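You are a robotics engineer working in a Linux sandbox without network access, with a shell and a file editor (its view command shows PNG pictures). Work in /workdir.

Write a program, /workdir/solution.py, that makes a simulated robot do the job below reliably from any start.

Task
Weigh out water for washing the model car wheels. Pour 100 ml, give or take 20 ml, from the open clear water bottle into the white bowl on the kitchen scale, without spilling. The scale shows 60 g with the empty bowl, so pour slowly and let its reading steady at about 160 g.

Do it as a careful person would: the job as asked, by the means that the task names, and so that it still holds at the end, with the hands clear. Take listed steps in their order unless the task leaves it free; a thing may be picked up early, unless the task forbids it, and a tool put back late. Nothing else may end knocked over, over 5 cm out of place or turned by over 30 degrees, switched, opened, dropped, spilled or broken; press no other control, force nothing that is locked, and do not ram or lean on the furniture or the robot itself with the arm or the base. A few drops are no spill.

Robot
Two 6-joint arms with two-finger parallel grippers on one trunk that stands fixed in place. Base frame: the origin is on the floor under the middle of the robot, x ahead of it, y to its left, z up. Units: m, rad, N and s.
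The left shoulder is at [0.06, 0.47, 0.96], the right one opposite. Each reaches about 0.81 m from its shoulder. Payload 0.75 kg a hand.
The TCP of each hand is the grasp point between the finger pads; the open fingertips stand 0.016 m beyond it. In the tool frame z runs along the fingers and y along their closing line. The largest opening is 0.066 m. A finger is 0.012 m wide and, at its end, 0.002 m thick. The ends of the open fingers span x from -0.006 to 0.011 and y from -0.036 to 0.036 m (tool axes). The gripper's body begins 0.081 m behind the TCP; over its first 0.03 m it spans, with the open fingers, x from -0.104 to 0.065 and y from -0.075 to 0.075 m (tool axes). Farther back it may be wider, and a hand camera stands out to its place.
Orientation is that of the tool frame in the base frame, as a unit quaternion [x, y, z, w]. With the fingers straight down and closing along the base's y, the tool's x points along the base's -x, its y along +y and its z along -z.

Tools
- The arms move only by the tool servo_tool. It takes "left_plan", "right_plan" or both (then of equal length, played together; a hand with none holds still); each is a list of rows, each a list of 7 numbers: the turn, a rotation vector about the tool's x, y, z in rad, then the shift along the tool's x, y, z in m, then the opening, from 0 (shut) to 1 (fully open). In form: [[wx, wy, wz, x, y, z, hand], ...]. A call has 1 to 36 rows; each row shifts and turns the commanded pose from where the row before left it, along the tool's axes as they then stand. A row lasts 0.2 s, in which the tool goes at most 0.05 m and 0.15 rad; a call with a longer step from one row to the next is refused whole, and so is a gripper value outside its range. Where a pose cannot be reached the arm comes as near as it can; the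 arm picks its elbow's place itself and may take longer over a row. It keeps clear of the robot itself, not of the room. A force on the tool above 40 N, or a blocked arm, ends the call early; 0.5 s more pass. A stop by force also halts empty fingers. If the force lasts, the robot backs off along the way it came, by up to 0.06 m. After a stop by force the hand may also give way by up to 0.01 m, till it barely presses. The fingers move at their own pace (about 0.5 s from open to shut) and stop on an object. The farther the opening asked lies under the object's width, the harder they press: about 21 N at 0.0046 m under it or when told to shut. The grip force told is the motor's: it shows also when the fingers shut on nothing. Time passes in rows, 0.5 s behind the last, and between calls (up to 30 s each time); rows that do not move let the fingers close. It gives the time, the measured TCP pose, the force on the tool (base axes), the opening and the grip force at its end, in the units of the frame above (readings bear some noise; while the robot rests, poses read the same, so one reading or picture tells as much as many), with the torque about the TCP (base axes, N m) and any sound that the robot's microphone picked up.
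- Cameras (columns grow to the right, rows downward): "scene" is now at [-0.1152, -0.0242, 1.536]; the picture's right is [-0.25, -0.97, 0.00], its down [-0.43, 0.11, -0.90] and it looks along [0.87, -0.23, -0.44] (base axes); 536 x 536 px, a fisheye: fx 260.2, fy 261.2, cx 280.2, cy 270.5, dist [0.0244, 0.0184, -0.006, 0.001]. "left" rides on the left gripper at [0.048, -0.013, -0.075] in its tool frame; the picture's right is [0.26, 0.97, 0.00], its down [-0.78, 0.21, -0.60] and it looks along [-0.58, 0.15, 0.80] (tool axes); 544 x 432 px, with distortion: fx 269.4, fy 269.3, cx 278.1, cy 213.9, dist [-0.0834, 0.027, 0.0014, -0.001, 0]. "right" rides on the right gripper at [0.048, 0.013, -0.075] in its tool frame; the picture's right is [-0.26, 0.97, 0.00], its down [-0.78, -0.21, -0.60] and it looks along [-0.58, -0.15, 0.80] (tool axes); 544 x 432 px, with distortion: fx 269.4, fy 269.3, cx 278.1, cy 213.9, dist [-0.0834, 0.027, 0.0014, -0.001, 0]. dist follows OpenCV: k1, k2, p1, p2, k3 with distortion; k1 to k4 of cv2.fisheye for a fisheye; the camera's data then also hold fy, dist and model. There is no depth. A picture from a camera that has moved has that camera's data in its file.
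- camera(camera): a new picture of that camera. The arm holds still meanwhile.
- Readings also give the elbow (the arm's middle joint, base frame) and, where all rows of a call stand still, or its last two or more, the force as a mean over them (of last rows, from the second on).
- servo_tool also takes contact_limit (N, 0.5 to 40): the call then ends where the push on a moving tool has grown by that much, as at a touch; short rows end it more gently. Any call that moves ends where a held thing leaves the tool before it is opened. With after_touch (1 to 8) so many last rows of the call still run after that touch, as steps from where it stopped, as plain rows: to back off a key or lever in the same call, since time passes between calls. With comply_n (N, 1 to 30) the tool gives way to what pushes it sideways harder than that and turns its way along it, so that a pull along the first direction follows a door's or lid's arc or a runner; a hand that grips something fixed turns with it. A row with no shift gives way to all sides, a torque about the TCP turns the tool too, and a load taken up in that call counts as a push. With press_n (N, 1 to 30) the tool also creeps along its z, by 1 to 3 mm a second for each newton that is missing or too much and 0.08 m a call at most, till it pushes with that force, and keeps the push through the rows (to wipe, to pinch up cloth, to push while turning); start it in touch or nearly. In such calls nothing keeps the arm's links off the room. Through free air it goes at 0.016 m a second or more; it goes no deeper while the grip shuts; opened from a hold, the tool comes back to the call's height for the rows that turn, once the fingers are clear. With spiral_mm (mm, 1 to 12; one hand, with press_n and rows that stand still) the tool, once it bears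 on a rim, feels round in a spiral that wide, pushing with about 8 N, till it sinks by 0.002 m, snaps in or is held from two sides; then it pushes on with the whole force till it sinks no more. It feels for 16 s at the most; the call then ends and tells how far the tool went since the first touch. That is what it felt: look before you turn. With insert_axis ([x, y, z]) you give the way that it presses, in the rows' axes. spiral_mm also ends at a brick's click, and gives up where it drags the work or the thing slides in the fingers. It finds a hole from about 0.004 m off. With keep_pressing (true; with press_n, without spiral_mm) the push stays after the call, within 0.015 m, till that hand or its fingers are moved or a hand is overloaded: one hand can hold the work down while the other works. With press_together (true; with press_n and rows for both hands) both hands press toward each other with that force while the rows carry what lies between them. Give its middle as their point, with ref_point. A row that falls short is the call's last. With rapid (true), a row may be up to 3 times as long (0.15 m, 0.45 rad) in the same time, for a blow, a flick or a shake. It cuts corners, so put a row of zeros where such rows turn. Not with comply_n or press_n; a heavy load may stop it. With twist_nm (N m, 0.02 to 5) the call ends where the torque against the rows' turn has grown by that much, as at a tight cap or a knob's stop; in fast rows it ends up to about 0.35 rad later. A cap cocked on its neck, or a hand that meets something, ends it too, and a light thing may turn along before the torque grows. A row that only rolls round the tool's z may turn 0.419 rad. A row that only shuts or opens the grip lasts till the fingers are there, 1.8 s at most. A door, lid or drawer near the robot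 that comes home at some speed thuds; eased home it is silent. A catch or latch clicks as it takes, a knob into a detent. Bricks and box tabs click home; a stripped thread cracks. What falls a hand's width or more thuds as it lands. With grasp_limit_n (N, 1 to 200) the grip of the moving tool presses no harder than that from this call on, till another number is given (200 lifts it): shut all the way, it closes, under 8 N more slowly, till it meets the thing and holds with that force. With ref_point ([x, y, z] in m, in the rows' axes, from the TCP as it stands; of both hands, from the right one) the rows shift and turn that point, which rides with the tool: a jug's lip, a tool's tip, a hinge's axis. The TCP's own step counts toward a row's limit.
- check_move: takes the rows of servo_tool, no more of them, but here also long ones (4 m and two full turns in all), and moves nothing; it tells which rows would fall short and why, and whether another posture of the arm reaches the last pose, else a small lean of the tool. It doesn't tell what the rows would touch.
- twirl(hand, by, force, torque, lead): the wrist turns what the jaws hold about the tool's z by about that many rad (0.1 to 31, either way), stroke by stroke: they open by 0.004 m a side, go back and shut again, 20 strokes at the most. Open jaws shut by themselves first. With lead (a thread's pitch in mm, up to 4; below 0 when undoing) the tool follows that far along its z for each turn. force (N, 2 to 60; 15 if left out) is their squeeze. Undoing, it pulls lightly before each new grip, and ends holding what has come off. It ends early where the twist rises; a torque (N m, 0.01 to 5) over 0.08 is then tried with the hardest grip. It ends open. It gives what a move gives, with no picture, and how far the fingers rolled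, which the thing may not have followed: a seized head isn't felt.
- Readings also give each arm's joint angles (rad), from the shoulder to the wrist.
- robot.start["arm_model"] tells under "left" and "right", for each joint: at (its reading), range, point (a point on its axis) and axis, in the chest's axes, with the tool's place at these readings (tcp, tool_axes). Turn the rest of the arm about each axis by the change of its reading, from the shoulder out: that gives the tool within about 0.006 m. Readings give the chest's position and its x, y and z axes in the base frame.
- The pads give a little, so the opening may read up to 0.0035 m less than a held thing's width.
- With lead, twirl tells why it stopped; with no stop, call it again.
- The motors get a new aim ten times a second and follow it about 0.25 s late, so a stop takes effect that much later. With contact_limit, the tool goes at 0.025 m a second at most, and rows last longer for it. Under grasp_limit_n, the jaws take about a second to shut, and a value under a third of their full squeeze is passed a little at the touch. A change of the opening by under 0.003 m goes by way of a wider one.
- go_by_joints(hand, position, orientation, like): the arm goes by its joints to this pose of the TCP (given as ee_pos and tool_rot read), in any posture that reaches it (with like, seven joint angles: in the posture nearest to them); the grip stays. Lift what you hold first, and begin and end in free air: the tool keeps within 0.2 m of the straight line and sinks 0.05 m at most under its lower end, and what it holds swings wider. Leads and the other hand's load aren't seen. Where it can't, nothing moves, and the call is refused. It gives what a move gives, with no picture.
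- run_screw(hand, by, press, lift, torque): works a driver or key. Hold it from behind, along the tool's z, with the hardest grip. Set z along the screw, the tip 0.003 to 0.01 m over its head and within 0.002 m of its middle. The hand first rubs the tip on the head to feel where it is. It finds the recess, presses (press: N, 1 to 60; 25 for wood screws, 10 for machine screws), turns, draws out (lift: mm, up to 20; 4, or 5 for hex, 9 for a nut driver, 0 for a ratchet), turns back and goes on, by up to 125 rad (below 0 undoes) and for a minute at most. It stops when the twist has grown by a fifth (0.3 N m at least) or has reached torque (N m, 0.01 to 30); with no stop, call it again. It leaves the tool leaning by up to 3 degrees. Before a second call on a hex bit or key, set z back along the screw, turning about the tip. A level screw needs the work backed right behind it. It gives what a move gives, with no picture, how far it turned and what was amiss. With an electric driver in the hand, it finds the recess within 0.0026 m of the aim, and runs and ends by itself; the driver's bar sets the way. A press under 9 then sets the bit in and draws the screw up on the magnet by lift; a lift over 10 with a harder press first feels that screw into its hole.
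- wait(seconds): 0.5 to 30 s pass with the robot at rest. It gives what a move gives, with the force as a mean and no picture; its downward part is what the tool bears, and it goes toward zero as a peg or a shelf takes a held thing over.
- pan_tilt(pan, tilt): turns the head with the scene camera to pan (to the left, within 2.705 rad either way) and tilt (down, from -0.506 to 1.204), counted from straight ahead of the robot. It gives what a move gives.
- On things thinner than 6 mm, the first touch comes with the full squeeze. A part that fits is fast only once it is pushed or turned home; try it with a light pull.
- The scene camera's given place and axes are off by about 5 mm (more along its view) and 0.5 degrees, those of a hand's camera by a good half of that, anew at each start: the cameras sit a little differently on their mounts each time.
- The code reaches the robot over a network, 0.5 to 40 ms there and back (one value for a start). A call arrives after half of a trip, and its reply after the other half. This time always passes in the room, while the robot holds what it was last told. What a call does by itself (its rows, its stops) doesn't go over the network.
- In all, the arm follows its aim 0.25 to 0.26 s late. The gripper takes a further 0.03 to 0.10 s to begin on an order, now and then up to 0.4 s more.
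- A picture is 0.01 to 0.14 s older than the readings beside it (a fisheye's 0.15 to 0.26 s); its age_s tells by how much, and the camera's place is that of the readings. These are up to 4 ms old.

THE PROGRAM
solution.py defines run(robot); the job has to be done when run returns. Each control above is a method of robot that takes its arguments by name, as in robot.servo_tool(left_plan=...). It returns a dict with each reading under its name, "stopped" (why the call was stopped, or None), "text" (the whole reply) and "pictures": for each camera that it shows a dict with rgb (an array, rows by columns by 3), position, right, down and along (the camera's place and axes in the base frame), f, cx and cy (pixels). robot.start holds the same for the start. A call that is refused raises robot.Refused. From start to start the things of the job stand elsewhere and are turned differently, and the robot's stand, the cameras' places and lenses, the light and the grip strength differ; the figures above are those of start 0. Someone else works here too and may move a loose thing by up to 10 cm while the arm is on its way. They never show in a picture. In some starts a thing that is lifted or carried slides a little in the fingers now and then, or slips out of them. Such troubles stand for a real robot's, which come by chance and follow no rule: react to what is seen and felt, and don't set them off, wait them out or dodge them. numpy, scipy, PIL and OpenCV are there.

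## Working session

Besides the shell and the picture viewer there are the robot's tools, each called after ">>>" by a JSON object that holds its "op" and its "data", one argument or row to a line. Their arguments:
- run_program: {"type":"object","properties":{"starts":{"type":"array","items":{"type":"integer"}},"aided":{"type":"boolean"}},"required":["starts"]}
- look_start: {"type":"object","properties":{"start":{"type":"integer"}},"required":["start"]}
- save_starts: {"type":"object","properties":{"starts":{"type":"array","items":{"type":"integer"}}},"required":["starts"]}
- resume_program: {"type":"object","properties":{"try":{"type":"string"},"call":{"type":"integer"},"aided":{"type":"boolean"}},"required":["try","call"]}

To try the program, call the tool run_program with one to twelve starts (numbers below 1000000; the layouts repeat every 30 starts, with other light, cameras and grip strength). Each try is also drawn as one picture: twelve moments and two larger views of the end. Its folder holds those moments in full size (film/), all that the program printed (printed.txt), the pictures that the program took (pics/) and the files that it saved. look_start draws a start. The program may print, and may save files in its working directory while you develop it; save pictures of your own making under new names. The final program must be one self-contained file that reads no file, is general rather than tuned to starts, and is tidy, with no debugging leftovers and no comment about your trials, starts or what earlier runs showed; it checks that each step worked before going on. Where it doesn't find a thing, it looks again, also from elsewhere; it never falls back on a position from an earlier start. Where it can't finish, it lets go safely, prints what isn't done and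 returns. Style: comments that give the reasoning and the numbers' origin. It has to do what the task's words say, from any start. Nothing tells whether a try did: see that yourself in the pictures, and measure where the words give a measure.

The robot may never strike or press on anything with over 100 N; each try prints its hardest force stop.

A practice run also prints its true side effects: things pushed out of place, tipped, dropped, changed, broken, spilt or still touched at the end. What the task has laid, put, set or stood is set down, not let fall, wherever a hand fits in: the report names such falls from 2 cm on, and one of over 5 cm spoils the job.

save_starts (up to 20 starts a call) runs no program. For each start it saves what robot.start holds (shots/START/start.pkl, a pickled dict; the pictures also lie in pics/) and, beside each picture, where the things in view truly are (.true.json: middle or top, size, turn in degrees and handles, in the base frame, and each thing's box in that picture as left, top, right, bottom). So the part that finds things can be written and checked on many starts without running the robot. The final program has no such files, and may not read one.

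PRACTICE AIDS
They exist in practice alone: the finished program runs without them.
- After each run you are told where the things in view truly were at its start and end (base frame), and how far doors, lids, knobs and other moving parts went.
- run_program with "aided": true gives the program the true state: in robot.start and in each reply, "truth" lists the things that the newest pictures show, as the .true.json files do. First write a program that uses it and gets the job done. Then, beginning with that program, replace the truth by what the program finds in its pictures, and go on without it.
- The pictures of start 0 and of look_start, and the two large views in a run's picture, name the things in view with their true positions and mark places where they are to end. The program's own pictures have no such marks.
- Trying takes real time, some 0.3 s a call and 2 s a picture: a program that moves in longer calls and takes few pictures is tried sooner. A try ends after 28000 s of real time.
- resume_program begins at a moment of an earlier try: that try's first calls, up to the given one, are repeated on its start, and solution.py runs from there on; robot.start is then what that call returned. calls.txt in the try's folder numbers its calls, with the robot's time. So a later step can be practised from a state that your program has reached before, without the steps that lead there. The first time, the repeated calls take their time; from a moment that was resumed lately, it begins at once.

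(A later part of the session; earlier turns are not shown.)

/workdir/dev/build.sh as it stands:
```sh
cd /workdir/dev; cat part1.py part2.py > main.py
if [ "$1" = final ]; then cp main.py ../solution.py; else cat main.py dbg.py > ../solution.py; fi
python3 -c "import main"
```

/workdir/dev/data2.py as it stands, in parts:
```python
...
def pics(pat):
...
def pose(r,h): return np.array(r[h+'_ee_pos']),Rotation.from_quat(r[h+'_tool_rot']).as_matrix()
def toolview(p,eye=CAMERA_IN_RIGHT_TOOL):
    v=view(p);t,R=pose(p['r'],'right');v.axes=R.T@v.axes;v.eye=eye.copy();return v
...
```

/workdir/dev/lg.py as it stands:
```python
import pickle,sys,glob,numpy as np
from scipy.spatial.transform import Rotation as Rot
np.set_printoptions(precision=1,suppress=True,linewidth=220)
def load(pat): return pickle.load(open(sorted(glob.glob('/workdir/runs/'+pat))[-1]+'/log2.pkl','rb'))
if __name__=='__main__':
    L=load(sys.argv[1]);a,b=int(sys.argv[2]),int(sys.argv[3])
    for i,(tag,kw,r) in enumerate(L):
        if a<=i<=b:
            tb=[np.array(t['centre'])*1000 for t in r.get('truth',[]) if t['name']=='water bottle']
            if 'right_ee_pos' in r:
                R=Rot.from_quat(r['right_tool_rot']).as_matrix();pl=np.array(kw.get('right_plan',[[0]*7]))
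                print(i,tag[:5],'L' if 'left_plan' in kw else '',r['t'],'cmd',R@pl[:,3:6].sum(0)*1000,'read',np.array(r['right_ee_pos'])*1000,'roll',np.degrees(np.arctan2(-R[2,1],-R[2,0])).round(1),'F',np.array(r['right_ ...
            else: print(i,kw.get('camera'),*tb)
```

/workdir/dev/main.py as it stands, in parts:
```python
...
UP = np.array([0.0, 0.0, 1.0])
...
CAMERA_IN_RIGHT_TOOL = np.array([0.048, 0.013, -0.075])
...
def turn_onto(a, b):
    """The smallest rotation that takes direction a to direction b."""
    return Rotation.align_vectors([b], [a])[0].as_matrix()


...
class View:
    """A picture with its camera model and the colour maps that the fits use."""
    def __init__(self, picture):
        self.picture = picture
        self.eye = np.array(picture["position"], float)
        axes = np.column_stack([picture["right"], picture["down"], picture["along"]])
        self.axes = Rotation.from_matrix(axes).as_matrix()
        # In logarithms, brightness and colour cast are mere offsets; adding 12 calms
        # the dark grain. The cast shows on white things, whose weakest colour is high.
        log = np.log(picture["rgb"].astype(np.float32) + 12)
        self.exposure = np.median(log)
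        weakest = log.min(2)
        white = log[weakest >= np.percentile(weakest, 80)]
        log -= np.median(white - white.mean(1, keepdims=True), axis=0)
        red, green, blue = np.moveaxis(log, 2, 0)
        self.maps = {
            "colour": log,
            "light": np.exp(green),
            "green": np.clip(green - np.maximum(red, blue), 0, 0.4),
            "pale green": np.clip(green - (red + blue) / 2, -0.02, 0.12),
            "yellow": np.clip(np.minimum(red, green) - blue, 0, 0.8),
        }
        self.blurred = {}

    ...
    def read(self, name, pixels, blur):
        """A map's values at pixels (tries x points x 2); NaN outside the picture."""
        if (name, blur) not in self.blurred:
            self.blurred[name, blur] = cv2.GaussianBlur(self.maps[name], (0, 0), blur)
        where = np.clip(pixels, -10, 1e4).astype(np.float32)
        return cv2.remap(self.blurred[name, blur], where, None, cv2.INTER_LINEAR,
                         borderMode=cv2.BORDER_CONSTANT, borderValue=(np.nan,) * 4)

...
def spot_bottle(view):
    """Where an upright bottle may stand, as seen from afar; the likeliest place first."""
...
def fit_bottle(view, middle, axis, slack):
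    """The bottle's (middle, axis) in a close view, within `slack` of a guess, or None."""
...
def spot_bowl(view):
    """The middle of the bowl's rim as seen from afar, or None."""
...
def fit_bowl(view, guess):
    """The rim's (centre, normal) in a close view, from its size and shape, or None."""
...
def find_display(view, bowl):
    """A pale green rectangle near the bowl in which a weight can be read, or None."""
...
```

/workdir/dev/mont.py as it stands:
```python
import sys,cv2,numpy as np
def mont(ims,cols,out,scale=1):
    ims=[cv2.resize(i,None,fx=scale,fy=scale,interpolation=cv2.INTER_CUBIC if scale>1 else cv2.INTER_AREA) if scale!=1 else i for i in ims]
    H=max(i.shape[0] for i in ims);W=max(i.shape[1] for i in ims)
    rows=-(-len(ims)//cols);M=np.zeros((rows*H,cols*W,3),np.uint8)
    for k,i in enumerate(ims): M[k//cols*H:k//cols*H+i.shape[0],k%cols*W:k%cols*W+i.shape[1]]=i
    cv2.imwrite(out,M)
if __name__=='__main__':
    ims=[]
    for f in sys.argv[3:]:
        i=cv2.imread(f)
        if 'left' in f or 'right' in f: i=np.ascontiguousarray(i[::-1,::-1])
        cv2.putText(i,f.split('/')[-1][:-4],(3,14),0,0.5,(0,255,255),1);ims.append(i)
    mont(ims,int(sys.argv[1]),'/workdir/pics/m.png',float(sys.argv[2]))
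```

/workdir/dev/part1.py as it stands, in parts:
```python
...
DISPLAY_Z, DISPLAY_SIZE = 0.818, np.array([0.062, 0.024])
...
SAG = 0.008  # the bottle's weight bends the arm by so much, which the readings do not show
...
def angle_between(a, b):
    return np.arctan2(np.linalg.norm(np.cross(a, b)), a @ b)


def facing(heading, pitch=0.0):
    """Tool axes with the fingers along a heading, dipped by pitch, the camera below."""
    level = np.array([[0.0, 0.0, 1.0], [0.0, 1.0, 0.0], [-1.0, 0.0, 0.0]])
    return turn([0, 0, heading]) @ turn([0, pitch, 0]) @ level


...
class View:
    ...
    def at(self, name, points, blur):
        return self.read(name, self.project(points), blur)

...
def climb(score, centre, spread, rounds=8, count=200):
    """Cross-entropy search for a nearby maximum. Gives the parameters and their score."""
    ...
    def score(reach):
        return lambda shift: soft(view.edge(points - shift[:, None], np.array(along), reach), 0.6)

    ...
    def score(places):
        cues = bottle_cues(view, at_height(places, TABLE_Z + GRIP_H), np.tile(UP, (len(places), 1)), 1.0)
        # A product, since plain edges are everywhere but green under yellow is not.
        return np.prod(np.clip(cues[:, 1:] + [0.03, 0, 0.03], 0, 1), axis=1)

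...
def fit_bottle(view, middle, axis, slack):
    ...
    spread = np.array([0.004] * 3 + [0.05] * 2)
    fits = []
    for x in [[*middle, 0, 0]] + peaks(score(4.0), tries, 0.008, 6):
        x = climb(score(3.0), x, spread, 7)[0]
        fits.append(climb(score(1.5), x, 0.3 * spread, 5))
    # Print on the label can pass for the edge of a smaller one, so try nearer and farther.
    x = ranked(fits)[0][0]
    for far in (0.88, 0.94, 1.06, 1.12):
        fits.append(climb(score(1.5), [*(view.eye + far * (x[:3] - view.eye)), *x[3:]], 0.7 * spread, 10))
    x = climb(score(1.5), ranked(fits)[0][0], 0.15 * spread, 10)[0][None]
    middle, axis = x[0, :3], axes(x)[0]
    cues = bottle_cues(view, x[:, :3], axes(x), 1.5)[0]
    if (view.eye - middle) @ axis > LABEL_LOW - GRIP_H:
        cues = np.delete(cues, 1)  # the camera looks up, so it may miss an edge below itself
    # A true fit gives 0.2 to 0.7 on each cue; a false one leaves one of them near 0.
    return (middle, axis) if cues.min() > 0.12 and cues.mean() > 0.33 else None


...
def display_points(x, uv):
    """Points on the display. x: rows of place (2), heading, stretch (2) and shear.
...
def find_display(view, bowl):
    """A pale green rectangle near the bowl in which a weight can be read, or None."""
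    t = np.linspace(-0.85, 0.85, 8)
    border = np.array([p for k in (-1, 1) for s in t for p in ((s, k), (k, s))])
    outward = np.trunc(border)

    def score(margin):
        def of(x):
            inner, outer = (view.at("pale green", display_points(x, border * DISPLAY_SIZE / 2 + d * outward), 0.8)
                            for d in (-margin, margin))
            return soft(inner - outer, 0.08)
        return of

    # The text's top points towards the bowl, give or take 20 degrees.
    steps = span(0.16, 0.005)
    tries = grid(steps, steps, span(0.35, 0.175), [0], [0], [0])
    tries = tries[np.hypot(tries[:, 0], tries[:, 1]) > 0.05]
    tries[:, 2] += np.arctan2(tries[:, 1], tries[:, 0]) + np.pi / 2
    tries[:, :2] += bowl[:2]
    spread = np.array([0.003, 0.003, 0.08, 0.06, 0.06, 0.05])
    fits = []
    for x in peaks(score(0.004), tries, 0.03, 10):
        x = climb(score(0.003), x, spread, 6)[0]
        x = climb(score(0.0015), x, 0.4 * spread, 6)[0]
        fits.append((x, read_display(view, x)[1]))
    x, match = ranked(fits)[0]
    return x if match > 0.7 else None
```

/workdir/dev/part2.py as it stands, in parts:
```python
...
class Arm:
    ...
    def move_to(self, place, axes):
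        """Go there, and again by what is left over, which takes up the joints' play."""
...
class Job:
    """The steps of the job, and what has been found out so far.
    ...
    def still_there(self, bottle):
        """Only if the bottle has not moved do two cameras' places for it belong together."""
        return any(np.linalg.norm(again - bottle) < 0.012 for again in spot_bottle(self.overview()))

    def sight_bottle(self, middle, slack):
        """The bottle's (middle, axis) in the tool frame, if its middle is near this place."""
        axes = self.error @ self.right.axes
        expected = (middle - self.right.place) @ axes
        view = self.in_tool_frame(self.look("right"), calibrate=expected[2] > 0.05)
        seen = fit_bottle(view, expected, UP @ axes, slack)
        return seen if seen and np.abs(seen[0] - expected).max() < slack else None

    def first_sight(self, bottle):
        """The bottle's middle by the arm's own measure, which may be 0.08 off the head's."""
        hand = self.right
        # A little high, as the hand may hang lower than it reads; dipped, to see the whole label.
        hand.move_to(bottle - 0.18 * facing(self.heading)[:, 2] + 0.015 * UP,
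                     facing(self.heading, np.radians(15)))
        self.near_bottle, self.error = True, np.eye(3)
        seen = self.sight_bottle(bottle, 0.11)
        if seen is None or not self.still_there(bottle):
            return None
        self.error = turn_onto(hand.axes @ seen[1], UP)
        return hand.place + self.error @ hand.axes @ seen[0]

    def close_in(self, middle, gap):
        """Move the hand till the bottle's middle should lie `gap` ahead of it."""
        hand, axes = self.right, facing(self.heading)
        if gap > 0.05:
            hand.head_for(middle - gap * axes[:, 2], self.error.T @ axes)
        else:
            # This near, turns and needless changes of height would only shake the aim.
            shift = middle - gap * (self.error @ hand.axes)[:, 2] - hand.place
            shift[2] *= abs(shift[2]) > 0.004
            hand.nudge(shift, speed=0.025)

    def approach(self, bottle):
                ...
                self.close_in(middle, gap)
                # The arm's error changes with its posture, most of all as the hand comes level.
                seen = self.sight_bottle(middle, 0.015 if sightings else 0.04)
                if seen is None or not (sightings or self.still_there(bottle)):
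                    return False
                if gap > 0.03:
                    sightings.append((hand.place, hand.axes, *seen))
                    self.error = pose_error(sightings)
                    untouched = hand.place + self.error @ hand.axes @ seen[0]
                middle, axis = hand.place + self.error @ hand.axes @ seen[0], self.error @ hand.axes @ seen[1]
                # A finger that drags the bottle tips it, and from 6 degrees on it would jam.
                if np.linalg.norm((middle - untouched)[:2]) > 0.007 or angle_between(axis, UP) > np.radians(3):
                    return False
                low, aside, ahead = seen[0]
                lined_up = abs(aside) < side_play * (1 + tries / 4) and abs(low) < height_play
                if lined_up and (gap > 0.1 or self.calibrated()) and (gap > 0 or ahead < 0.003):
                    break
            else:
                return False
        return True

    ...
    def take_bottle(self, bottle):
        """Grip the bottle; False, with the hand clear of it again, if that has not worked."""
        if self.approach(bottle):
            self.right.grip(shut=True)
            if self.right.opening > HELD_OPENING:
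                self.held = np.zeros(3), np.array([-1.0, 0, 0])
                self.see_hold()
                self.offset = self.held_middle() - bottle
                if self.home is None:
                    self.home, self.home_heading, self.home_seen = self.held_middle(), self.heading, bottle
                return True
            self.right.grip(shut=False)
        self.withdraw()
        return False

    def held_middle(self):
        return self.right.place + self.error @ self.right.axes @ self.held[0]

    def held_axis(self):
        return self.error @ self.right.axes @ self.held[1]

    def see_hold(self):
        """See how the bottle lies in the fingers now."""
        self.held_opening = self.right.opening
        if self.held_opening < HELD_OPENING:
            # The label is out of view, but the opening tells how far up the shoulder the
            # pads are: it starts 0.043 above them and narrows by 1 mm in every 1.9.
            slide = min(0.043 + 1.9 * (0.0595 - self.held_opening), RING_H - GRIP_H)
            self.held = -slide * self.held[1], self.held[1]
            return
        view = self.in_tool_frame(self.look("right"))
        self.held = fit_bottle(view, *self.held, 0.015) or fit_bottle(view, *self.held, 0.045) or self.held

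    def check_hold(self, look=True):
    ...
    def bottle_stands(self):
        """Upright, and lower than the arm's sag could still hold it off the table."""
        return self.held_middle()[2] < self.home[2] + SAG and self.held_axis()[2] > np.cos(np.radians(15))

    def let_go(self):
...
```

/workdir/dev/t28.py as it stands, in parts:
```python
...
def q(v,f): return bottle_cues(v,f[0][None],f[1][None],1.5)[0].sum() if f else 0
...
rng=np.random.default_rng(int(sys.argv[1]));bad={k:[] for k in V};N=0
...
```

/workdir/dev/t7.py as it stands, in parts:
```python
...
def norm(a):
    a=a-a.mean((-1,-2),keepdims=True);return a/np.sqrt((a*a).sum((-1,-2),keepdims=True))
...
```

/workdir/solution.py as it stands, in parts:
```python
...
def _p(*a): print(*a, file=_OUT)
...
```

```bash
cd /workdir/runs; cat 020_start392/debug.txt | cut -c1-240; echo; grep -h "MOVED\|STOPPED\|SOUND" 020*/debug.txt 016*/debug.txt 014*/debug.txt; head -14 020_start417/debug.txt | cut -c1-200
```

```text
  6 t=  6.8 find_things ('scene', 0.0) [ 639.7 -169.7  900. ] true [ 640. -179.  906.] -41.0 bowl [586.8  51.4 879. ]
  9 t= 11.2 sight_bottle None None [ 640. -179.  906.] -41.0
  9 t= 11.2 approach False camera y [-0.5 -0.5]
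 11 t= 16.7 take_bottle False heading 27.0 err [0. 0. 0.] offset [0. 0. 0.] held None true [ 640. -179.  906.] -41.0
 15 t= 19.0 find_things ('scene', 0.0) [ 642.2 -169.8  900. ] true [ 640. -179.  906.] -41.0 bowl [587.5  51.6 879. ]
 18 t= 23.3 sight_bottle None None [ 640. -179.  906.] -41.0
 18 t= 23.3 approach False camera y [-0.5 -0.5 -0.5]
 20 t= 28.8 take_bottle False heading 27.0 err [0. 0. 0.] offset [0. 0. 0.] held None true [ 640. -179.  906.] -41.0
 24 t= 31.0 find_things ('scene', 0.0) [ 642.2 -169.6  900. ] true [ 640. -179.  906.] -41.0 bowl [587.5  51.6 879. ]
 26 t= 34.6 sight_bottle [-23.4 -17.4 167.9] [ -0.7 -14.4] [ 640. -179.  906.] -41.0
 29 t= 37.9 sight_bottle [ -3.9  -4.2 111.1] [-0.3 -0.8] [ 640. -179.  906.] -41.0
 32 t= 40.1 sight_bottle [ 2.5  3.3 61.6] [0.3 0.6] [ 640. -179.  906.] -41.0
 34 t= 42.3 sight_bottle [ 0.8  0.7 37.8] [0.4 0.5] [ 640. -179.  906.] -41.0
 36 t= 43.9 sight_bottle [-0.4 -0.6 24.2] [0.3 0.7] [ 640. -179.  906.] -41.0
 38 t= 45.1 sight_bottle [-0.7 -0.7 24.2] [0.2 0.5] [ 640. -179.  906.] -41.0
 40 t= 46.7 sight_bottle [-0.  -0.  13.3] [0.3 0.6] [ 640. -179.  906.] -41.0
 42 t= 48.3 sight_bottle [ 0.   1.2 -0.7] [0.  0.9] [ 640. -179.  906.] -41.0
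 42 t= 48.3 approach True camera y [-0.5 -0.5 -0.5 -0.5 -0.5 -0.5]
 44 t= 50.2 take_bottle True heading 27.0 err [-0.6 -0.1  1.8] offset [  3.3 -20.4   0.4] held [-1.  -1.   0.2] true [ 641. -179.  907.] -41.0
 50 t= 54.2 watch_scale [587.5  51.6 879. ] [  2.3 -10.1   3.9] [3.8 2.1 0. ] [-74.9 -74.9] [-5.7 -1.9 -1.1]
 53 t= 56.6 weigh 60
    57 hold UNSEEN [-0.9 -1.   0.1] -> [-0.9 -1.   0.1] [-0.2 -0.6] open 0.0584 tilt -0.0 true [ 641. -179.  928.]
 61 t= 62.7 carry [-0.8 -1.  -0. ] [-0.1 -0.7] open 0.0584 mid [ 642.2 -169.1  935.8] true [ 641. -179.  943.] F [  9.4   4.6 -13.4]
 71 t= 70.5 carry [-1.  -1.   0.1] [-0.2 -0.9] open 0.0584 mid [635.  -73.6 934. ] true [633. -84. 942.] F [-17.2 -13.4   3.9]
 74 t= 75.6 mouth_miss 67.0 [-2.6 -7.1] true miss [ 3.1 -8.1  1.5]
 75 t= 75.6 mouth_miss 67.0 [-1.8 -7.5] true miss [ 3.1 -8.1  1.5]
155 t=112.5 pour_a_while 0.0:60 0.0:60 67.2:60 70.0:60 73.2:60 76.3:60 77.2:60 77.7:60 78.5:60 79.4:60 80.0:60 80.6:60 81.3:60 82.0:60 82.6:60 83.5:60 84.0:60 84.8:60 85.7:60 86.0:64 86.4:71 86.4:78 86.6:83 86.7:87 86.9:91 87.3:96 87.3:101 
158 t=114.4 weigh 156
170 t=127.1 carry [-0.8 -1.   0. ] [-0.2 -0.7] open 0.0586 mid [ 642.7 -170.1  934.8] true [ 641. -180.  942.] F [ 17.5   9.7 -11.6]
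174 t=130.6 carry [-1.  -0.9  0.1] [-0.1 -0.5] open 0.0585 mid [ 642.9 -170.3  900. ] true [ 641. -180.  907.] F [-14.5  -6.9   7.8]
179 t=140.0 let_go [ 642. -180.  906.] -43.0
184 t=146.2 find_things ('scene', 0.0) [ 644.3 -168.7  900. ] true [ 642. -180.  906.] -43.0 bowl [586.1  52.2 879. ]

  6 t=  6.9 find_things ('scene', 0.0) [ 572.8 -181.3  900. ] true [ 554. -188.  906.] 112.0 bowl [566.7  27.6 879. ]
  9 t= 11.4 sight_bottle [-16.3  63.9 156.1] [  5.4 -15.2] [ 554. -188.  906.] 112.0
 12 t= 15.0 sight_bottle [ -4.1  -1.  118.5] [-0.7 -0.9] [ 554. -188.  906.] 112.0
 15 t= 17.2 sight_bottle [ 1.5 -9.8 60.8] [0.5 1.1] [ 554. -188.  906.] 112.0
 17 t= 18.8 sight_bottle [-6.3 -1.1 53.6] [ 0.4 -0.4] [ 554. -188.  906.] 112.0
 19 t= 20.6 sight_bottle [-6.7  0.1 42.8] [ 0.5 -1.5] [ 554. -188.  906.] 112.0
 21 t= 22.4 sight_bottle [ 2.  -0.2 25.7] [ 1.1 -1.6] [ 554. -188.  906.] 112.0
 23 t= 23.9 sight_bottle [13.9 -1.  10.5] [ 1.3 -0.4] [ 554. -188.  906.] 112.0
 25 t= 25.5 sight_bottle [-0.4  0.8 11.2] [ 1.2 -0.8] [ 554. -188.  906.] 112.0
 27 t= 27.1 sight_bottle [ 0.4  0.8 -0.1] [ 1.2 -0.1] [ 554. -188.  906.] 112.0
 27 t= 27.1 approach True camera y [-1.5 -1.5 -1.5 -1.5 -1.5]
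 29 t= 28.8 take_bottle True heading 29.0 err [ 4.7  2.6 -7.4] offset [-41.7  32.7  -2.8] held [-0.2 -0.2 -0.6] true [ 555. -189.  907.] 113.0
 36 t= 33.9 watch_scale [566.5  28.2 879. ] [-14.3 -12.7 -14.2] [ 1.2 -1.1  0. ] [-76.7 -73.4] [-5.1 -1.9 -3.2]
 39 t= 35.9 weigh 60
```

```bash
cd /workdir/dev; cat data2.py; ls ../runs/020_start392/pics | grep right.png | head -14; python3 mont.py 2 1.3 $(ls ../runs/020_start392/pics/*right.png | sed -n '2,4p;13p')
```

```text
from main import *
from lg import load
import glob,os,pickle
np.set_printoptions(precision=1,suppress=True,linewidth=200)
def pics(pat):
    d=sorted(glob.glob('/workdir/runs/'+pat))[-1];L=load(pat)
    F={c:sorted(glob.glob(f'{d}/pics/*_{c}.png')) for c in('left','right','scene')};k={c:0 for c in F};out=[];last=None;T={}
    for i,(tag,kw,r) in enumerate(L):
        if 'right_ee_pos' in r: last=r
        for t in r.get('truth',[]): T[t['name']]=t
        for c,p in r.get('pictures',{}).items():
            if k[c]>=len(F[c]): continue
            out.append(dict(i=i,cam=c,file=F[c][k[c]],meta=p,r=last,T=dict(T)));k[c]+=1
    return out
def view(p): return View(dict(p['meta'],rgb=np.ascontiguousarray(cv2.imread(p['file'])[...,::-1])))
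def pose(r,h): return np.array(r[h+'_ee_pos']),Rotation.from_quat(r[h+'_tool_rot']).as_matrix()
def toolview(p,eye=CAMERA_IN_RIGHT_TOOL):
    v=view(p);t,R=pose(p['r'],'right');v.axes=R.T@v.axes;v.eye=eye.copy();return v
def draw(v,m,a,col=(0,0,255),im=None):
    im=v.picture['rgb'][...,::-1].copy() if im is None else im
    F=turn_onto(UP,a);an=np.linspace(0,6.28,60);rad=np.c_[np.cos(an),np.sin(an),0*an]@F.T
    for h,r in((LABEL_LOW,BODY_R),(LABEL_HIGH,BODY_R),(RING_H,RING_R)):
        for q in v.project(m+(h-GRIP_H)*a+r*rad): cv2.circle(im,tuple(int(k) for k in np.clip(q,-99,9999)),1,col,-1)
    return im
000_right.png
010_right.png
020_right.png
029_right.png
032_right.png
035_right.png
037_right.png
040_right.png
042_right.png
044_right.png
046_right.png
049_right.png
061_right.png
063_right.png
```

View /workdir/pics/m.png

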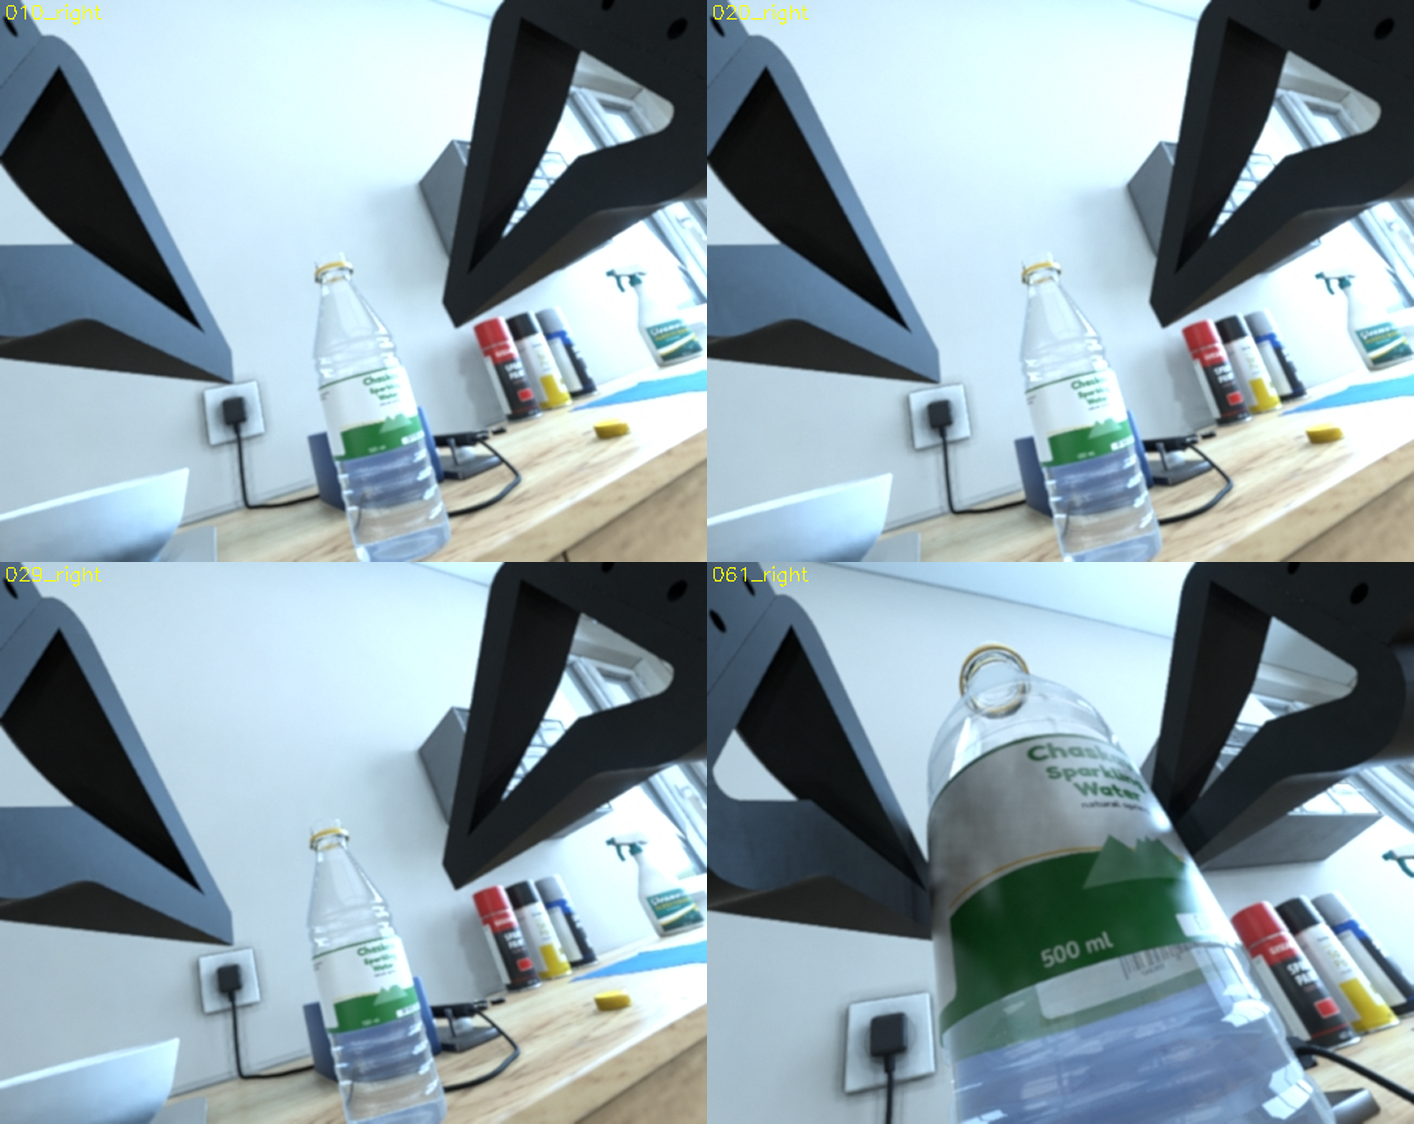

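```bash
cd /workdir/dev; cat > t34.py <<'E'
from data2 import *
import main,time
np.set_printoptions(precision=2,suppress=True,linewidth=200)
P=[p for p in pics('020*392') if p['cam']=='right']
orig=main.bottle_cues;last={}
def bc(v,m,a,r):
    o=orig(v,m,a,r)
    if len(m)==1: last['c']=o[0];last['m']=m[0];last['a']=a[0]
    return o
main.bottle_cues=bc
for p in P[1:4]+[q for q in P if q['i'] in(55,57,59)]:
    v=toolview(p);t,R=pose(p['r'],'right')
    near=p['i']>50
    exp=np.zeros(3) if near else (np.array([.6422,-.1698,.9])-t)@R
    for slack in ((0.015,0.045) if near else (0.11,0.09,0.02)):
        e=exp if slack!=0.02 else np.array([-.0234,-.0174,.1679])
        t0=time.time();o=fit_bottle(v,e,UP@R,slack)
        print(p['i'],slack,o is not None,last['m']*1000,np.degrees(last['a'][1:]),last['c'],round(last['c'].mean(),2),round(time.time()-t0,1))
E
python3 t34.py
```

```text
9 0.11 False [ -3.07 -31.7  215.63] [-4.88 -5.85] [ 0.81 -0.    0.64  0.  ] 0.36 1.6
9 0.09 False [ -3.07 -31.7  215.63] [-4.88 -5.85] [ 0.81 -0.    0.64  0.  ] 0.36 1.1
9 0.02 False [-41.21 -27.99 192.67] [  6.22 -28.13] [0.11 0.67 0.35 0.3 ] 0.36 0.5
18 0.11 False [  1.59 -30.46 210.1 ] [-5.01 -5.98] [0.81 0.   0.63 0.  ] 0.36 1.5
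18 0.09 False [  1.59 -30.46 210.1 ] [-5.01 -5.98] [0.81 0.   0.63 0.  ] 0.36 1.1
18 0.02 False [-27.54 -22.28 169.68] [ -0.47 -14.63] [0.06 0.53 0.47 0.3 ] 0.34 0.4
26 0.11 True [-25.84 -17.38 171.67] [ -0.77 -14.37] [0.43 0.59 0.51 0.34] 0.47 1.5
26 0.09 True [-25.84 -17.38 171.67] [ -0.77 -14.37] [0.43 0.59 0.51 0.34] 0.47 1.1
26 0.02 True [-25.84 -17.33 171.7 ] [ -0.82 -14.37] [0.43 0.59 0.51 0.34] 0.47 0.5
55 0.015 True [-3.9  -0.63  3.74] [-0.1  -0.68] [0.33 0.57 0.65 0.32] 0.47 0.5
55 0.045 True [-3.91 -0.62  3.74] [-0.09 -0.69] [0.33 0.57 0.65 0.32] 0.47 0.5
57 0.015 False [-3.84 -0.81  3.73] [-0.25 -0.71] [0.1  0.57 0.65 0.26] 0.4 0.5
57 0.045 False [-3.85 -0.8   3.75] [-0.24 -0.72] [0.1  0.57 0.65 0.26] 0.4 0.6
59 0.015 True [-3.84 -0.71  3.72] [-0.22 -0.74] [0.36 0.56 0.66 0.34] 0.48 0.5
59 0.045 True [-3.85 -0.71  3.71] [-0.24 -0.79] [0.36 0.57 0.66 0.33] 0.48 0.5
```

```bash
cd /workdir/dev; nproc; cat > t35.py <<'E'
from data2 import *
np.set_printoptions(precision=3,suppress=True,linewidth=200)
P=[p for p in pics('020*392') if p['cam']=='right']
for p in P[1:4]+[q for q in P if q['i'] in(55,57,59)]:
    rgb=cv2.imread(p['file'])[...,::-1];log=np.log(rgb.astype(np.float32)+12)
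    out=[]
    for lim in (256,250,240):
        l=log[rgb.max(2)<lim];w=l.min(1);wh=l[w>=np.percentile(w,80)]
        out.append(np.median(wh-wh.mean(1,keepdims=True),axis=0))
    print(p['i'],(rgb.max(2)>=250).mean().round(2),*out)
E
python3 t35.py
```

```text
2
9 0.32 [-0.055  0.027  0.028] [-0.1    0.02   0.081] [-0.096  0.02   0.077]
18 0.35 [-0.052  0.027  0.026] [-0.098  0.02   0.08 ] [-0.096  0.02   0.077]
26 0.17 [-0.094  0.023  0.061] [-0.101  0.018  0.084] [-0.102  0.019  0.084]
55 0.11 [-0.1    0.021  0.081] [-0.102  0.019  0.084] [-0.101  0.019  0.083]
57 0.28 [-0.036  0.019  0.018] [-0.101  0.02   0.082] [-0.11   0.021  0.086]
59 0.1 [-0.103  0.021  0.084] [-0.105  0.019  0.088] [-0.104  0.019  0.086]
```

```bash
cd /workdir/dev; cp main.py main_old.py; python3 - <<'E'
s=open('part1.py').read()
old=s[s.index("        # In logarithms, brightness"):s.index("        red, green, blue = np.moveaxis(log, 2, 0)")]
new='''        # In logarithms, brightness and colour cast are mere offsets; adding 12 calms
        # the dark grain. The cast shows on white things, whose weakest colour is high,
        # unless they are overexposed.
        log = np.log(picture["rgb"].astype(np.float32) + 12)
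        self.exposure = np.median(log)
        sound = log[picture["rgb"].max(2) < 250]
        white = sound[sound.min(1) >= np.percentile(sound.min(1), 80)]
        log -= np.median(white - white.mean(1, keepdims=True), axis=0)
'''
open('part1.py','w').write(s.replace(old,new))
E
sh build.sh
cat > t36.py <<'E'
import sys,re,glob,pickle,importlib,numpy as np,cv2
import data2
M=importlib.import_module(sys.argv[1])
def view(p): return M.View(dict(p['meta'],rgb=np.ascontiguousarray(cv2.imread(p['file'])[...,::-1])))
orig=M.bottle_cues;last={}
def bc(v,m,a,r):
    o=orig(v,m,a,r)
    if len(m)==1: last['c']=o[0];last['m']=m[0]
    return o
M.bottle_cues=bc
orank=M.ranked
def rk(f):
    o=orank(f);last['r']=o;return o
M.ranked=rk
out=[];rng=np.random.default_rng(0)
for d in sorted(glob.glob('/workdir/runs/0[12]*/debug.txt')):
    name=d.split('/')[-2]
    if name[:3] in('010',): continue
    try: P=data2.pics(name)
    except Exception: continue
    by={p['i']:p for p in P if p['i']>0};T=open(d).read()
    for l in [l for l in T.splitlines() if 'find_things (' in l]:
        p=by[int(l.split()[0])];v=view(p)
        if p['cam']!='scene' or 'water bottle' not in p['T']: continue
        b=M.spot_bottle(v);r=last['r'];tb=np.array(p['T']['water bottle']['centre'])[:2]
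        good=[q for x,q in r if np.linalg.norm(x-tb)<0.03];bad=[q for x,q in r if np.linalg.norm(x-tb)>=0.03]
        w=M.spot_bowl(v);r=last['r'];tw=np.array(p['T']['wash bowl']['centre'])[:2]
        g2=[q for x,q in r if np.linalg.norm(x-tw)<0.03];b2=[q for x,q in r if np.linalg.norm(x-tw)>=0.03]
        out.append(('scene',name,p['i'],max(good+[0]),max(bad+[0]),max(g2+[0]),max(b2+[0])))
    S=[l for l in T.splitlines() if 'sight_bottle [' in l]
    for k,l in enumerate(S):
        m,a=[np.array(x.split(),float) for x in re.findall(r'\[([^\]]*)\]',l)[:2]];m/=1000
        if m[2]<0.14 and k%2: continue
        p=by[int(l.split()[0])];v=view(p);t,R=data2.pose(p['r'],'right');v.axes=R.T@v.axes;v.eye=M.CAMERA_IN_RIGHT_TOOL.copy()
        far=m[2]>0.14
        o=M.fit_bottle(v,np.array([-0.03,0,0.178]) if far else m+rng.uniform(-.005,.005,3),M.UP@R,0.11 if far else 0.015)
        out.append(('right',name,p['i'],far,o is not None,*last['c'],np.linalg.norm(last['m']-m)))
    for l in [l for l in T.splitlines() if 'watch_scale [' in l][:1]:
        p=by[int(l.split()[0])];v=view(p)
        bowl,off=[np.array(x.split(),float)/1000 for x in re.findall(r'\[([^\]]*)\]',l)[:2]]
        rim=M.fit_bowl(v,bowl);q=last['r'][0][1];match=0
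        if rim:
            level=M.turn_onto(rim[1],M.UP);v.eye,v.axes=bowl+level@(v.eye-rim[0]),level@v.axes
            M.find_display(v,bowl);match=last['r'][0][1]
        out.append(('left',name,p['i'],q,match,rim and np.linalg.norm(rim[0]-bowl-off)))
pickle.dump(out,open(f't36_{sys.argv[1]}.pkl','wb'))
E
(OMP_NUM_THREADS=1 python3 t36.py main > t36a.log 2>&1 &) ; OMP_NUM_THREADS=1 timeout 3000 python3 t36.py main_old > t36b.log 2>&1; sleep 20; cat t36a.log t36b.log
```

```text
(no output)
```

```bash
cd /workdir/dev; cat > t37.py <<'E'
import pickle,sys,numpy as np
np.set_printoptions(precision=3,suppress=True,linewidth=200)
for n in sys.argv[1:]:
    o=pickle.load(open(f't36_{n}.pkl','rb'));print('=====',n)
    S=[x for x in o if x[0]=='scene'];A=np.array([x[3:] for x in S],float)
    print('scene',len(S),'bottle true low',np.sort(A[:,0])[:6],'false high',np.sort(A[:,1])[-4:],'\n   bowl true low',np.sort(A[:,2])[:6],'false high',np.sort(A[:,3])[-4:])
    for far in(True,False):
        R=[x for x in o if x[0]=='right' and x[3]==far];A=np.array([x[5:] for x in R],float)
        print('right far' if far else 'right near',len(R),'failed',[x[1:3] for x in R if not x[4]])
        for k,c in enumerate(('top','low','flank','ring')): print('   ',c,np.sort(A[:,k])[:8],np.median(A[:,k]).round(2))
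        print('    mean',np.sort(A[:,:4].mean(1))[:6],'dist',np.sort(A[:,4])[-4:])
    L=[x for x in o if x[0]=='left'];A=np.array([[x[3],x[4],x[5] or 0] for x in L],float)
    print('left',len(L),'bowl',np.sort(A[:,0])[:6],'display',np.sort(A[:,1])[:6],'dist',np.sort(A[:,2])[-4:],[x[1] for x in L if x[4]<0.8])
E
python3 t37.py main_old main
```

```text
===== main_old
scene 90 bottle true low [0.023 0.023 0.026 0.027 0.027 0.028] false high [0.019 0.021 0.022 0.029] 
   bowl true low [0.504 0.51  0.512 0.518 0.518 0.52 ] false high [0.34  0.341 0.342 0.359]
right far 49 failed []
    top [0.427 0.508 0.532 0.548 0.55  0.553 0.566 0.567] 0.64
    low [0.589 0.611 0.619 0.629 0.633 0.637 0.649 0.655] 0.81
    flank [0.408 0.431 0.437 0.444 0.496 0.5   0.503 0.509] 0.58
    ring [0.169 0.293 0.331 0.342 0.361 0.406 0.408 0.409] 0.44
    mean [0.467 0.529 0.538 0.543 0.548 0.552] dist [0.008 0.008 0.009 0.009]
right near 173 failed []
    top [0.392 0.397 0.403 0.419 0.424 0.445 0.449 0.451] 0.62
    low [0.498 0.53  0.547 0.551 0.553 0.555 0.558 0.558] 0.61
    flank [0.353 0.407 0.433 0.454 0.456 0.463 0.464 0.469] 0.6
    ring [0.334 0.336 0.337 0.337 0.348 0.356 0.356 0.361] 0.44
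    mean [0.437 0.488 0.491 0.496 0.497 0.502] dist [0.009 0.009 0.009 0.009]
left 29 bowl [0.617 0.621 0.624 0.631 0.633 0.635] display [0.898 0.907 0.919 0.925 0.931 0.933] dist [0.001 0.001 0.001 0.002] []
===== main
scene 90 bottle true low [0.023 0.023 0.027 0.027 0.027 0.028] false high [0.019 0.021 0.022 0.029] 
   bowl true low [0.504 0.51  0.513 0.518 0.518 0.52 ] false high [0.34  0.341 0.342 0.359]
right far 49 failed []
    top [0.506 0.531 0.54  0.548 0.55  0.551 0.563 0.563] 0.64
    low [0.61  0.619 0.629 0.633 0.638 0.648 0.655 0.655] 0.81
    flank [0.408 0.424 0.437 0.444 0.498 0.5   0.502 0.511] 0.58
    ring [0.169 0.294 0.331 0.361 0.38  0.406 0.407 0.408] 0.44
    mean [0.528 0.528 0.539 0.543 0.548 0.552] dist [0.008 0.008 0.009 0.009]
right near 173 failed []
    top [0.392 0.398 0.406 0.421 0.424 0.448 0.449 0.452] 0.62
    low [0.502 0.531 0.549 0.55  0.554 0.554 0.558 0.558] 0.61
    flank [0.367 0.407 0.433 0.453 0.457 0.463 0.465 0.469] 0.6
    ring [0.334 0.334 0.336 0.337 0.355 0.367 0.37  0.372] 0.44
    mean [0.488 0.491 0.494 0.502 0.502 0.503] dist [0.009 0.009 0.009 0.009]
left 29 bowl [0.617 0.621 0.624 0.631 0.633 0.635] display [0.891 0.906 0.919 0.925 0.933 0.935] dist [0.001 0.001 0.001 0.002] []
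```

```bash
cd /workdir/dev; python3 t34.py; python3 - <<'E'
import pickle,numpy as np
o=pickle.load(open('t36_main.pkl','rb'))
S=sorted([x for x in o if x[0]=='scene'],key=lambda x:x[3]/max(x[4],1e-6))
for x in S[:8]: print(x[1:3],np.round(x[3:5],3))
print(sorted({x[1] for x in S}))
for x in sorted([x for x in o if x[0]=='right'],key=lambda x:x[8])[:3]: print(x)
E
```

```text
9 0.11 True [-31.83 -23.35 174.01] [ -0.4  -14.99] [0.47 0.66 0.48 0.36] 0.49 1.6
9 0.09 True [-31.83 -23.35 174.01] [ -0.4  -14.99] [0.47 0.66 0.48 0.36] 0.49 1.1
9 0.02 True [-31.74 -23.28 173.8 ] [ -0.38 -14.91] [0.47 0.66 0.48 0.36] 0.49 0.4
18 0.11 True [-27.09 -22.17 168.78] [ -0.63 -14.18] [0.48 0.66 0.48 0.38] 0.5 1.6
18 0.09 True [-27.09 -22.17 168.78] [ -0.63 -14.18] [0.48 0.66 0.48 0.38] 0.5 1.1
18 0.02 True [-27.11 -22.13 168.75] [ -0.63 -14.2 ] [0.48 0.66 0.48 0.38] 0.5 0.4
26 0.11 True [-25.45 -17.27 170.73] [ -0.99 -13.85] [0.55 0.66 0.52 0.38] 0.53 1.6
26 0.09 True [-25.45 -17.27 170.73] [ -0.99 -13.85] [0.55 0.66 0.52 0.38] 0.53 1.1
26 0.02 True [-25.44 -17.25 170.7 ] [ -0.98 -13.85] [0.55 0.66 0.52 0.38] 0.53 0.5
55 0.015 True [-3.91 -0.64  3.73] [-0.11 -0.69] [0.35 0.57 0.65 0.33] 0.48 0.5
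55 0.045 True [-3.89 -0.62  3.72] [-0.09 -0.68] [0.35 0.57 0.65 0.33] 0.48 0.5
57 0.015 True [-3.83 -0.81  3.69] [-0.22 -0.74] [0.45 0.6  0.65 0.24] 0.49 0.5
57 0.045 True [-3.81 -0.81  3.68] [-0.21 -0.73] [0.45 0.6  0.65 0.24] 0.49 0.5
59 0.015 True [-3.79 -0.7   3.66] [-0.31 -0.8 ] [0.39 0.57 0.66 0.34] 0.49 0.5
59 0.045 True [-3.8  -0.71  3.68] [-0.24 -0.74] [0.39 0.57 0.66 0.34] 0.49 0.6
('016_start356', 181) [0.039 0.018]
('016_start349', 183) [0.044 0.019]
('013_start240', 301) [0.032 0.014]
('012_start251', 209) [0.069 0.029]
('020_start417', 181) [0.037 0.014]
('016_start350', 232) [0.058 0.021]
('016_start357', 192) [0.031 0.01 ]
('012_start241', 221) [0.067 0.022]
['011_start231', '011_start232', '012_start241', '012_start249', '012_start251', '012_start252', '012_start254', '012_start269', '013_start240', '013_start242', '013_start243', '013_start244', '013_start245', '013_start246', '013_start249', '013_start269', '014_start307', '014_start308', '014_start310', '014_start313', '014_start315', '014_start316', '014_start317', '014_start318', '016_start349', '016_start350', '016_start354', '016_start355', '016_start356', '016_start357', '016_start358', '020_start387', '020_start392', '020_start396', '020_start400', '020_start410', '020_start417']
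('right', '016_start357', 19, np.True_, True, np.float32(0.68064743), np.float32(0.8125233), np.float32(0.58946306), np.float32(0.16941287), np.float64(0.0014155634180334335))
('right', '020_start417', 9, np.True_, True, np.float32(0.6596217), np.float32(0.8293895), np.float32(0.60595953), np.float32(0.29376787), np.float64(0.0015610097789099725))
('right', '020_start387', 9, np.True_, True, np.float32(0.7163306), np.float32(0.82886076), np.float32(0.6259697), np.float32(0.3308861), np.float64(0.0059928249071925))
```

```bash
cd /workdir/dev; python3 mont.py 2 1.2 $(ls ../runs/016_start357/pics/*right.png | sed -n '3p') $(ls ../runs/020_start417/pics/*right.png | sed -n '2p'); grep -h -m1 sight_bottle ../runs/01[1-4]*/debug.txt ../runs/020*/debug.txt | sed 's/.*sight_bottle//' | cut -c1-22 | tr -d '[]' | sort -k2 -n | awk '{printf "%s/%s/%s  ", $1,$2,$3}'
```

```text
-21.5/-60.8/172.9  -23.9/-32./170.5  -13.1/-28.9/182.6  -34.4/-24./160.6  -33.4/-23./168.  -35./-17.7/163.6  -36.8/-17.3/167.9  -14.1/-16.3/182.7  -27.4/-12.1/164.4  -36.9/-9.1/161.  -28.4/-2.7/161.9  None/None/640.  -43.6/3.7/165.3  -27.5/4.2/171.8  -39.4/4.6/175.8  -31.6/8./162.4  -50./9.1/156.3  -47.3/9.3/160.2  -36.9/10.9/181.3  -37.6/11.8/180.9  -21.7/24.8/171.5  -26./26./154.8  -26.4/28.6/194.1  -27.3/28.9/162.6  -25./29.7/185.7  -26.1/32.9/172.8  -24.3/36.6/176.3  -24.3/41./156.2  -16.3/63.9/156.1  -23.3/68.9/171.4  
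```

View /workdir/pics/m.png

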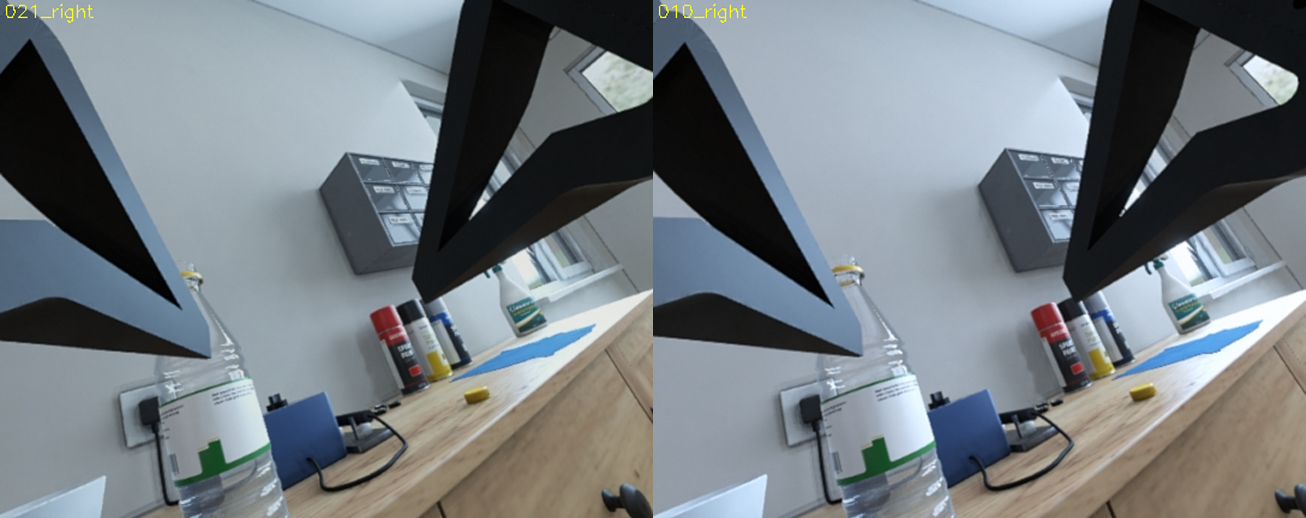

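```bash
cd /workdir/dev; grep -m1 sight_bottle ../runs/01[1-4]*/debug.txt | grep -- "-60.8" | cut -c1-60; python3 - <<'E'
s=open('part2.py').read()
old=s[s.index("        # A little high, as the hand may hang"):s.index("    def close_in")]
new='''        # A little high, as the hand may hang lower than it reads; dipped, to see the whole label.
        place = bottle - 0.18 * facing(self.heading)[:, 2] + 0.015 * UP
        for swing in np.radians([0, 12, -12]):  # from 0.07 to the side, a finger hides the ring
            hand.move_to(place, facing(self.heading + swing, np.radians(15)))
            self.near_bottle, self.error = True, np.eye(3)
            seen = self.sight_bottle(bottle, 0.11)
            if not self.still_there(bottle):
                break
            if seen is not None:
                self.error = turn_onto(hand.axes @ seen[1], UP)
                return hand.place + self.error @ hand.axes @ seen[0]
        return None

'''
s=s.replace(old,new)
# shorter lines
s=s.replace('''                    untouched = hand.place + self.error @ hand.axes @ seen[0]
                middle, axis = hand.place + self.error @ hand.axes @ seen[0], self.error @ hand.axes @ seen[1]
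                # A finger that drags the bottle tips it, and from 6 degrees on it would jam.
                if np.linalg.norm((middle - untouched)[:2]) > 0.007 or angle_between(axis, UP) > np.radians(3):
                    return False
''','''                    untouched = hand.place + self.error @ hand.axes @ seen[0]
                middle = hand.place + self.error @ hand.axes @ seen[0]
                # A finger that drags the bottle tips it, and from 6 degrees on it would jam.
                lean = angle_between(self.error @ hand.axes @ seen[1], UP)
                if np.linalg.norm((middle - untouched)[:2]) > 0.007 or lean > np.radians(3):
                    return False
''')
s=s.replace('''                    self.home, self.home_heading, self.home_seen = self.held_middle(), self.heading, bottle
''','''                    self.home, self.home_seen = self.held_middle(), bottle
                    self.home_heading = self.heading
''')
s=s.replace('''        self.held = fit_bottle(view, *self.held, 0.015) or fit_bottle(view, *self.held, 0.045) or self.held
''','''        seen = fit_bottle(view, *self.held, 0.015) or fit_bottle(view, *self.held, 0.045)
        self.held = seen or self.held
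''')
s=s.replace('''        return self.held_middle()[2] < self.home[2] + SAG and self.held_axis()[2] > np.cos(np.radians(15))
''','''        upright = angle_between(self.held_axis(), UP) < np.radians(15)
        return upright and self.held_middle()[2] < self.home[2] + SAG
''')
open('part2.py','w').write(s)
s=open('part1.py').read()
s=s.replace('''        fits.append(climb(score(1.5), [*(view.eye + far * (x[:3] - view.eye)), *x[3:]], 0.7 * spread, 10))
''','''        place = view.eye + far * (x[:3] - view.eye)
        fits.append(climb(score(1.5), [*place, *x[3:]], 0.7 * spread, 10))
''')
s=s.replace('''            inner, outer = (view.at("pale green", display_points(x, border * DISPLAY_SIZE / 2 + d * outward), 0.8)
                            for d in (-margin, margin))
''','''            inner, outer = (view.at("pale green", display_points(x, outline + d * outward), 0.8)
                            for d in (-margin, margin))
''')
s=s.replace('''    outward = np.trunc(border)
''','''    outline, outward = border * DISPLAY_SIZE / 2, np.trunc(border)
''')
open('part1.py','w').write(s)
E
sh build.sh; cat >> ../solution.py <<'E'

_sb = Job.sight_bottle; _N = []
def _blind(s, m, slack):
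    o = _sb(s, m, slack)
    if slack > 0.1:
        _N.append(1)
        if len(_N) <= (1 if m[0] < 0.59 else 2): _p('BLIND'); return None
    return o
Job.sight_bottle = _blind
E
```

```text
../runs/011_start232/debug.txt: 10 t= 11.3 sight_bottle [-21
```

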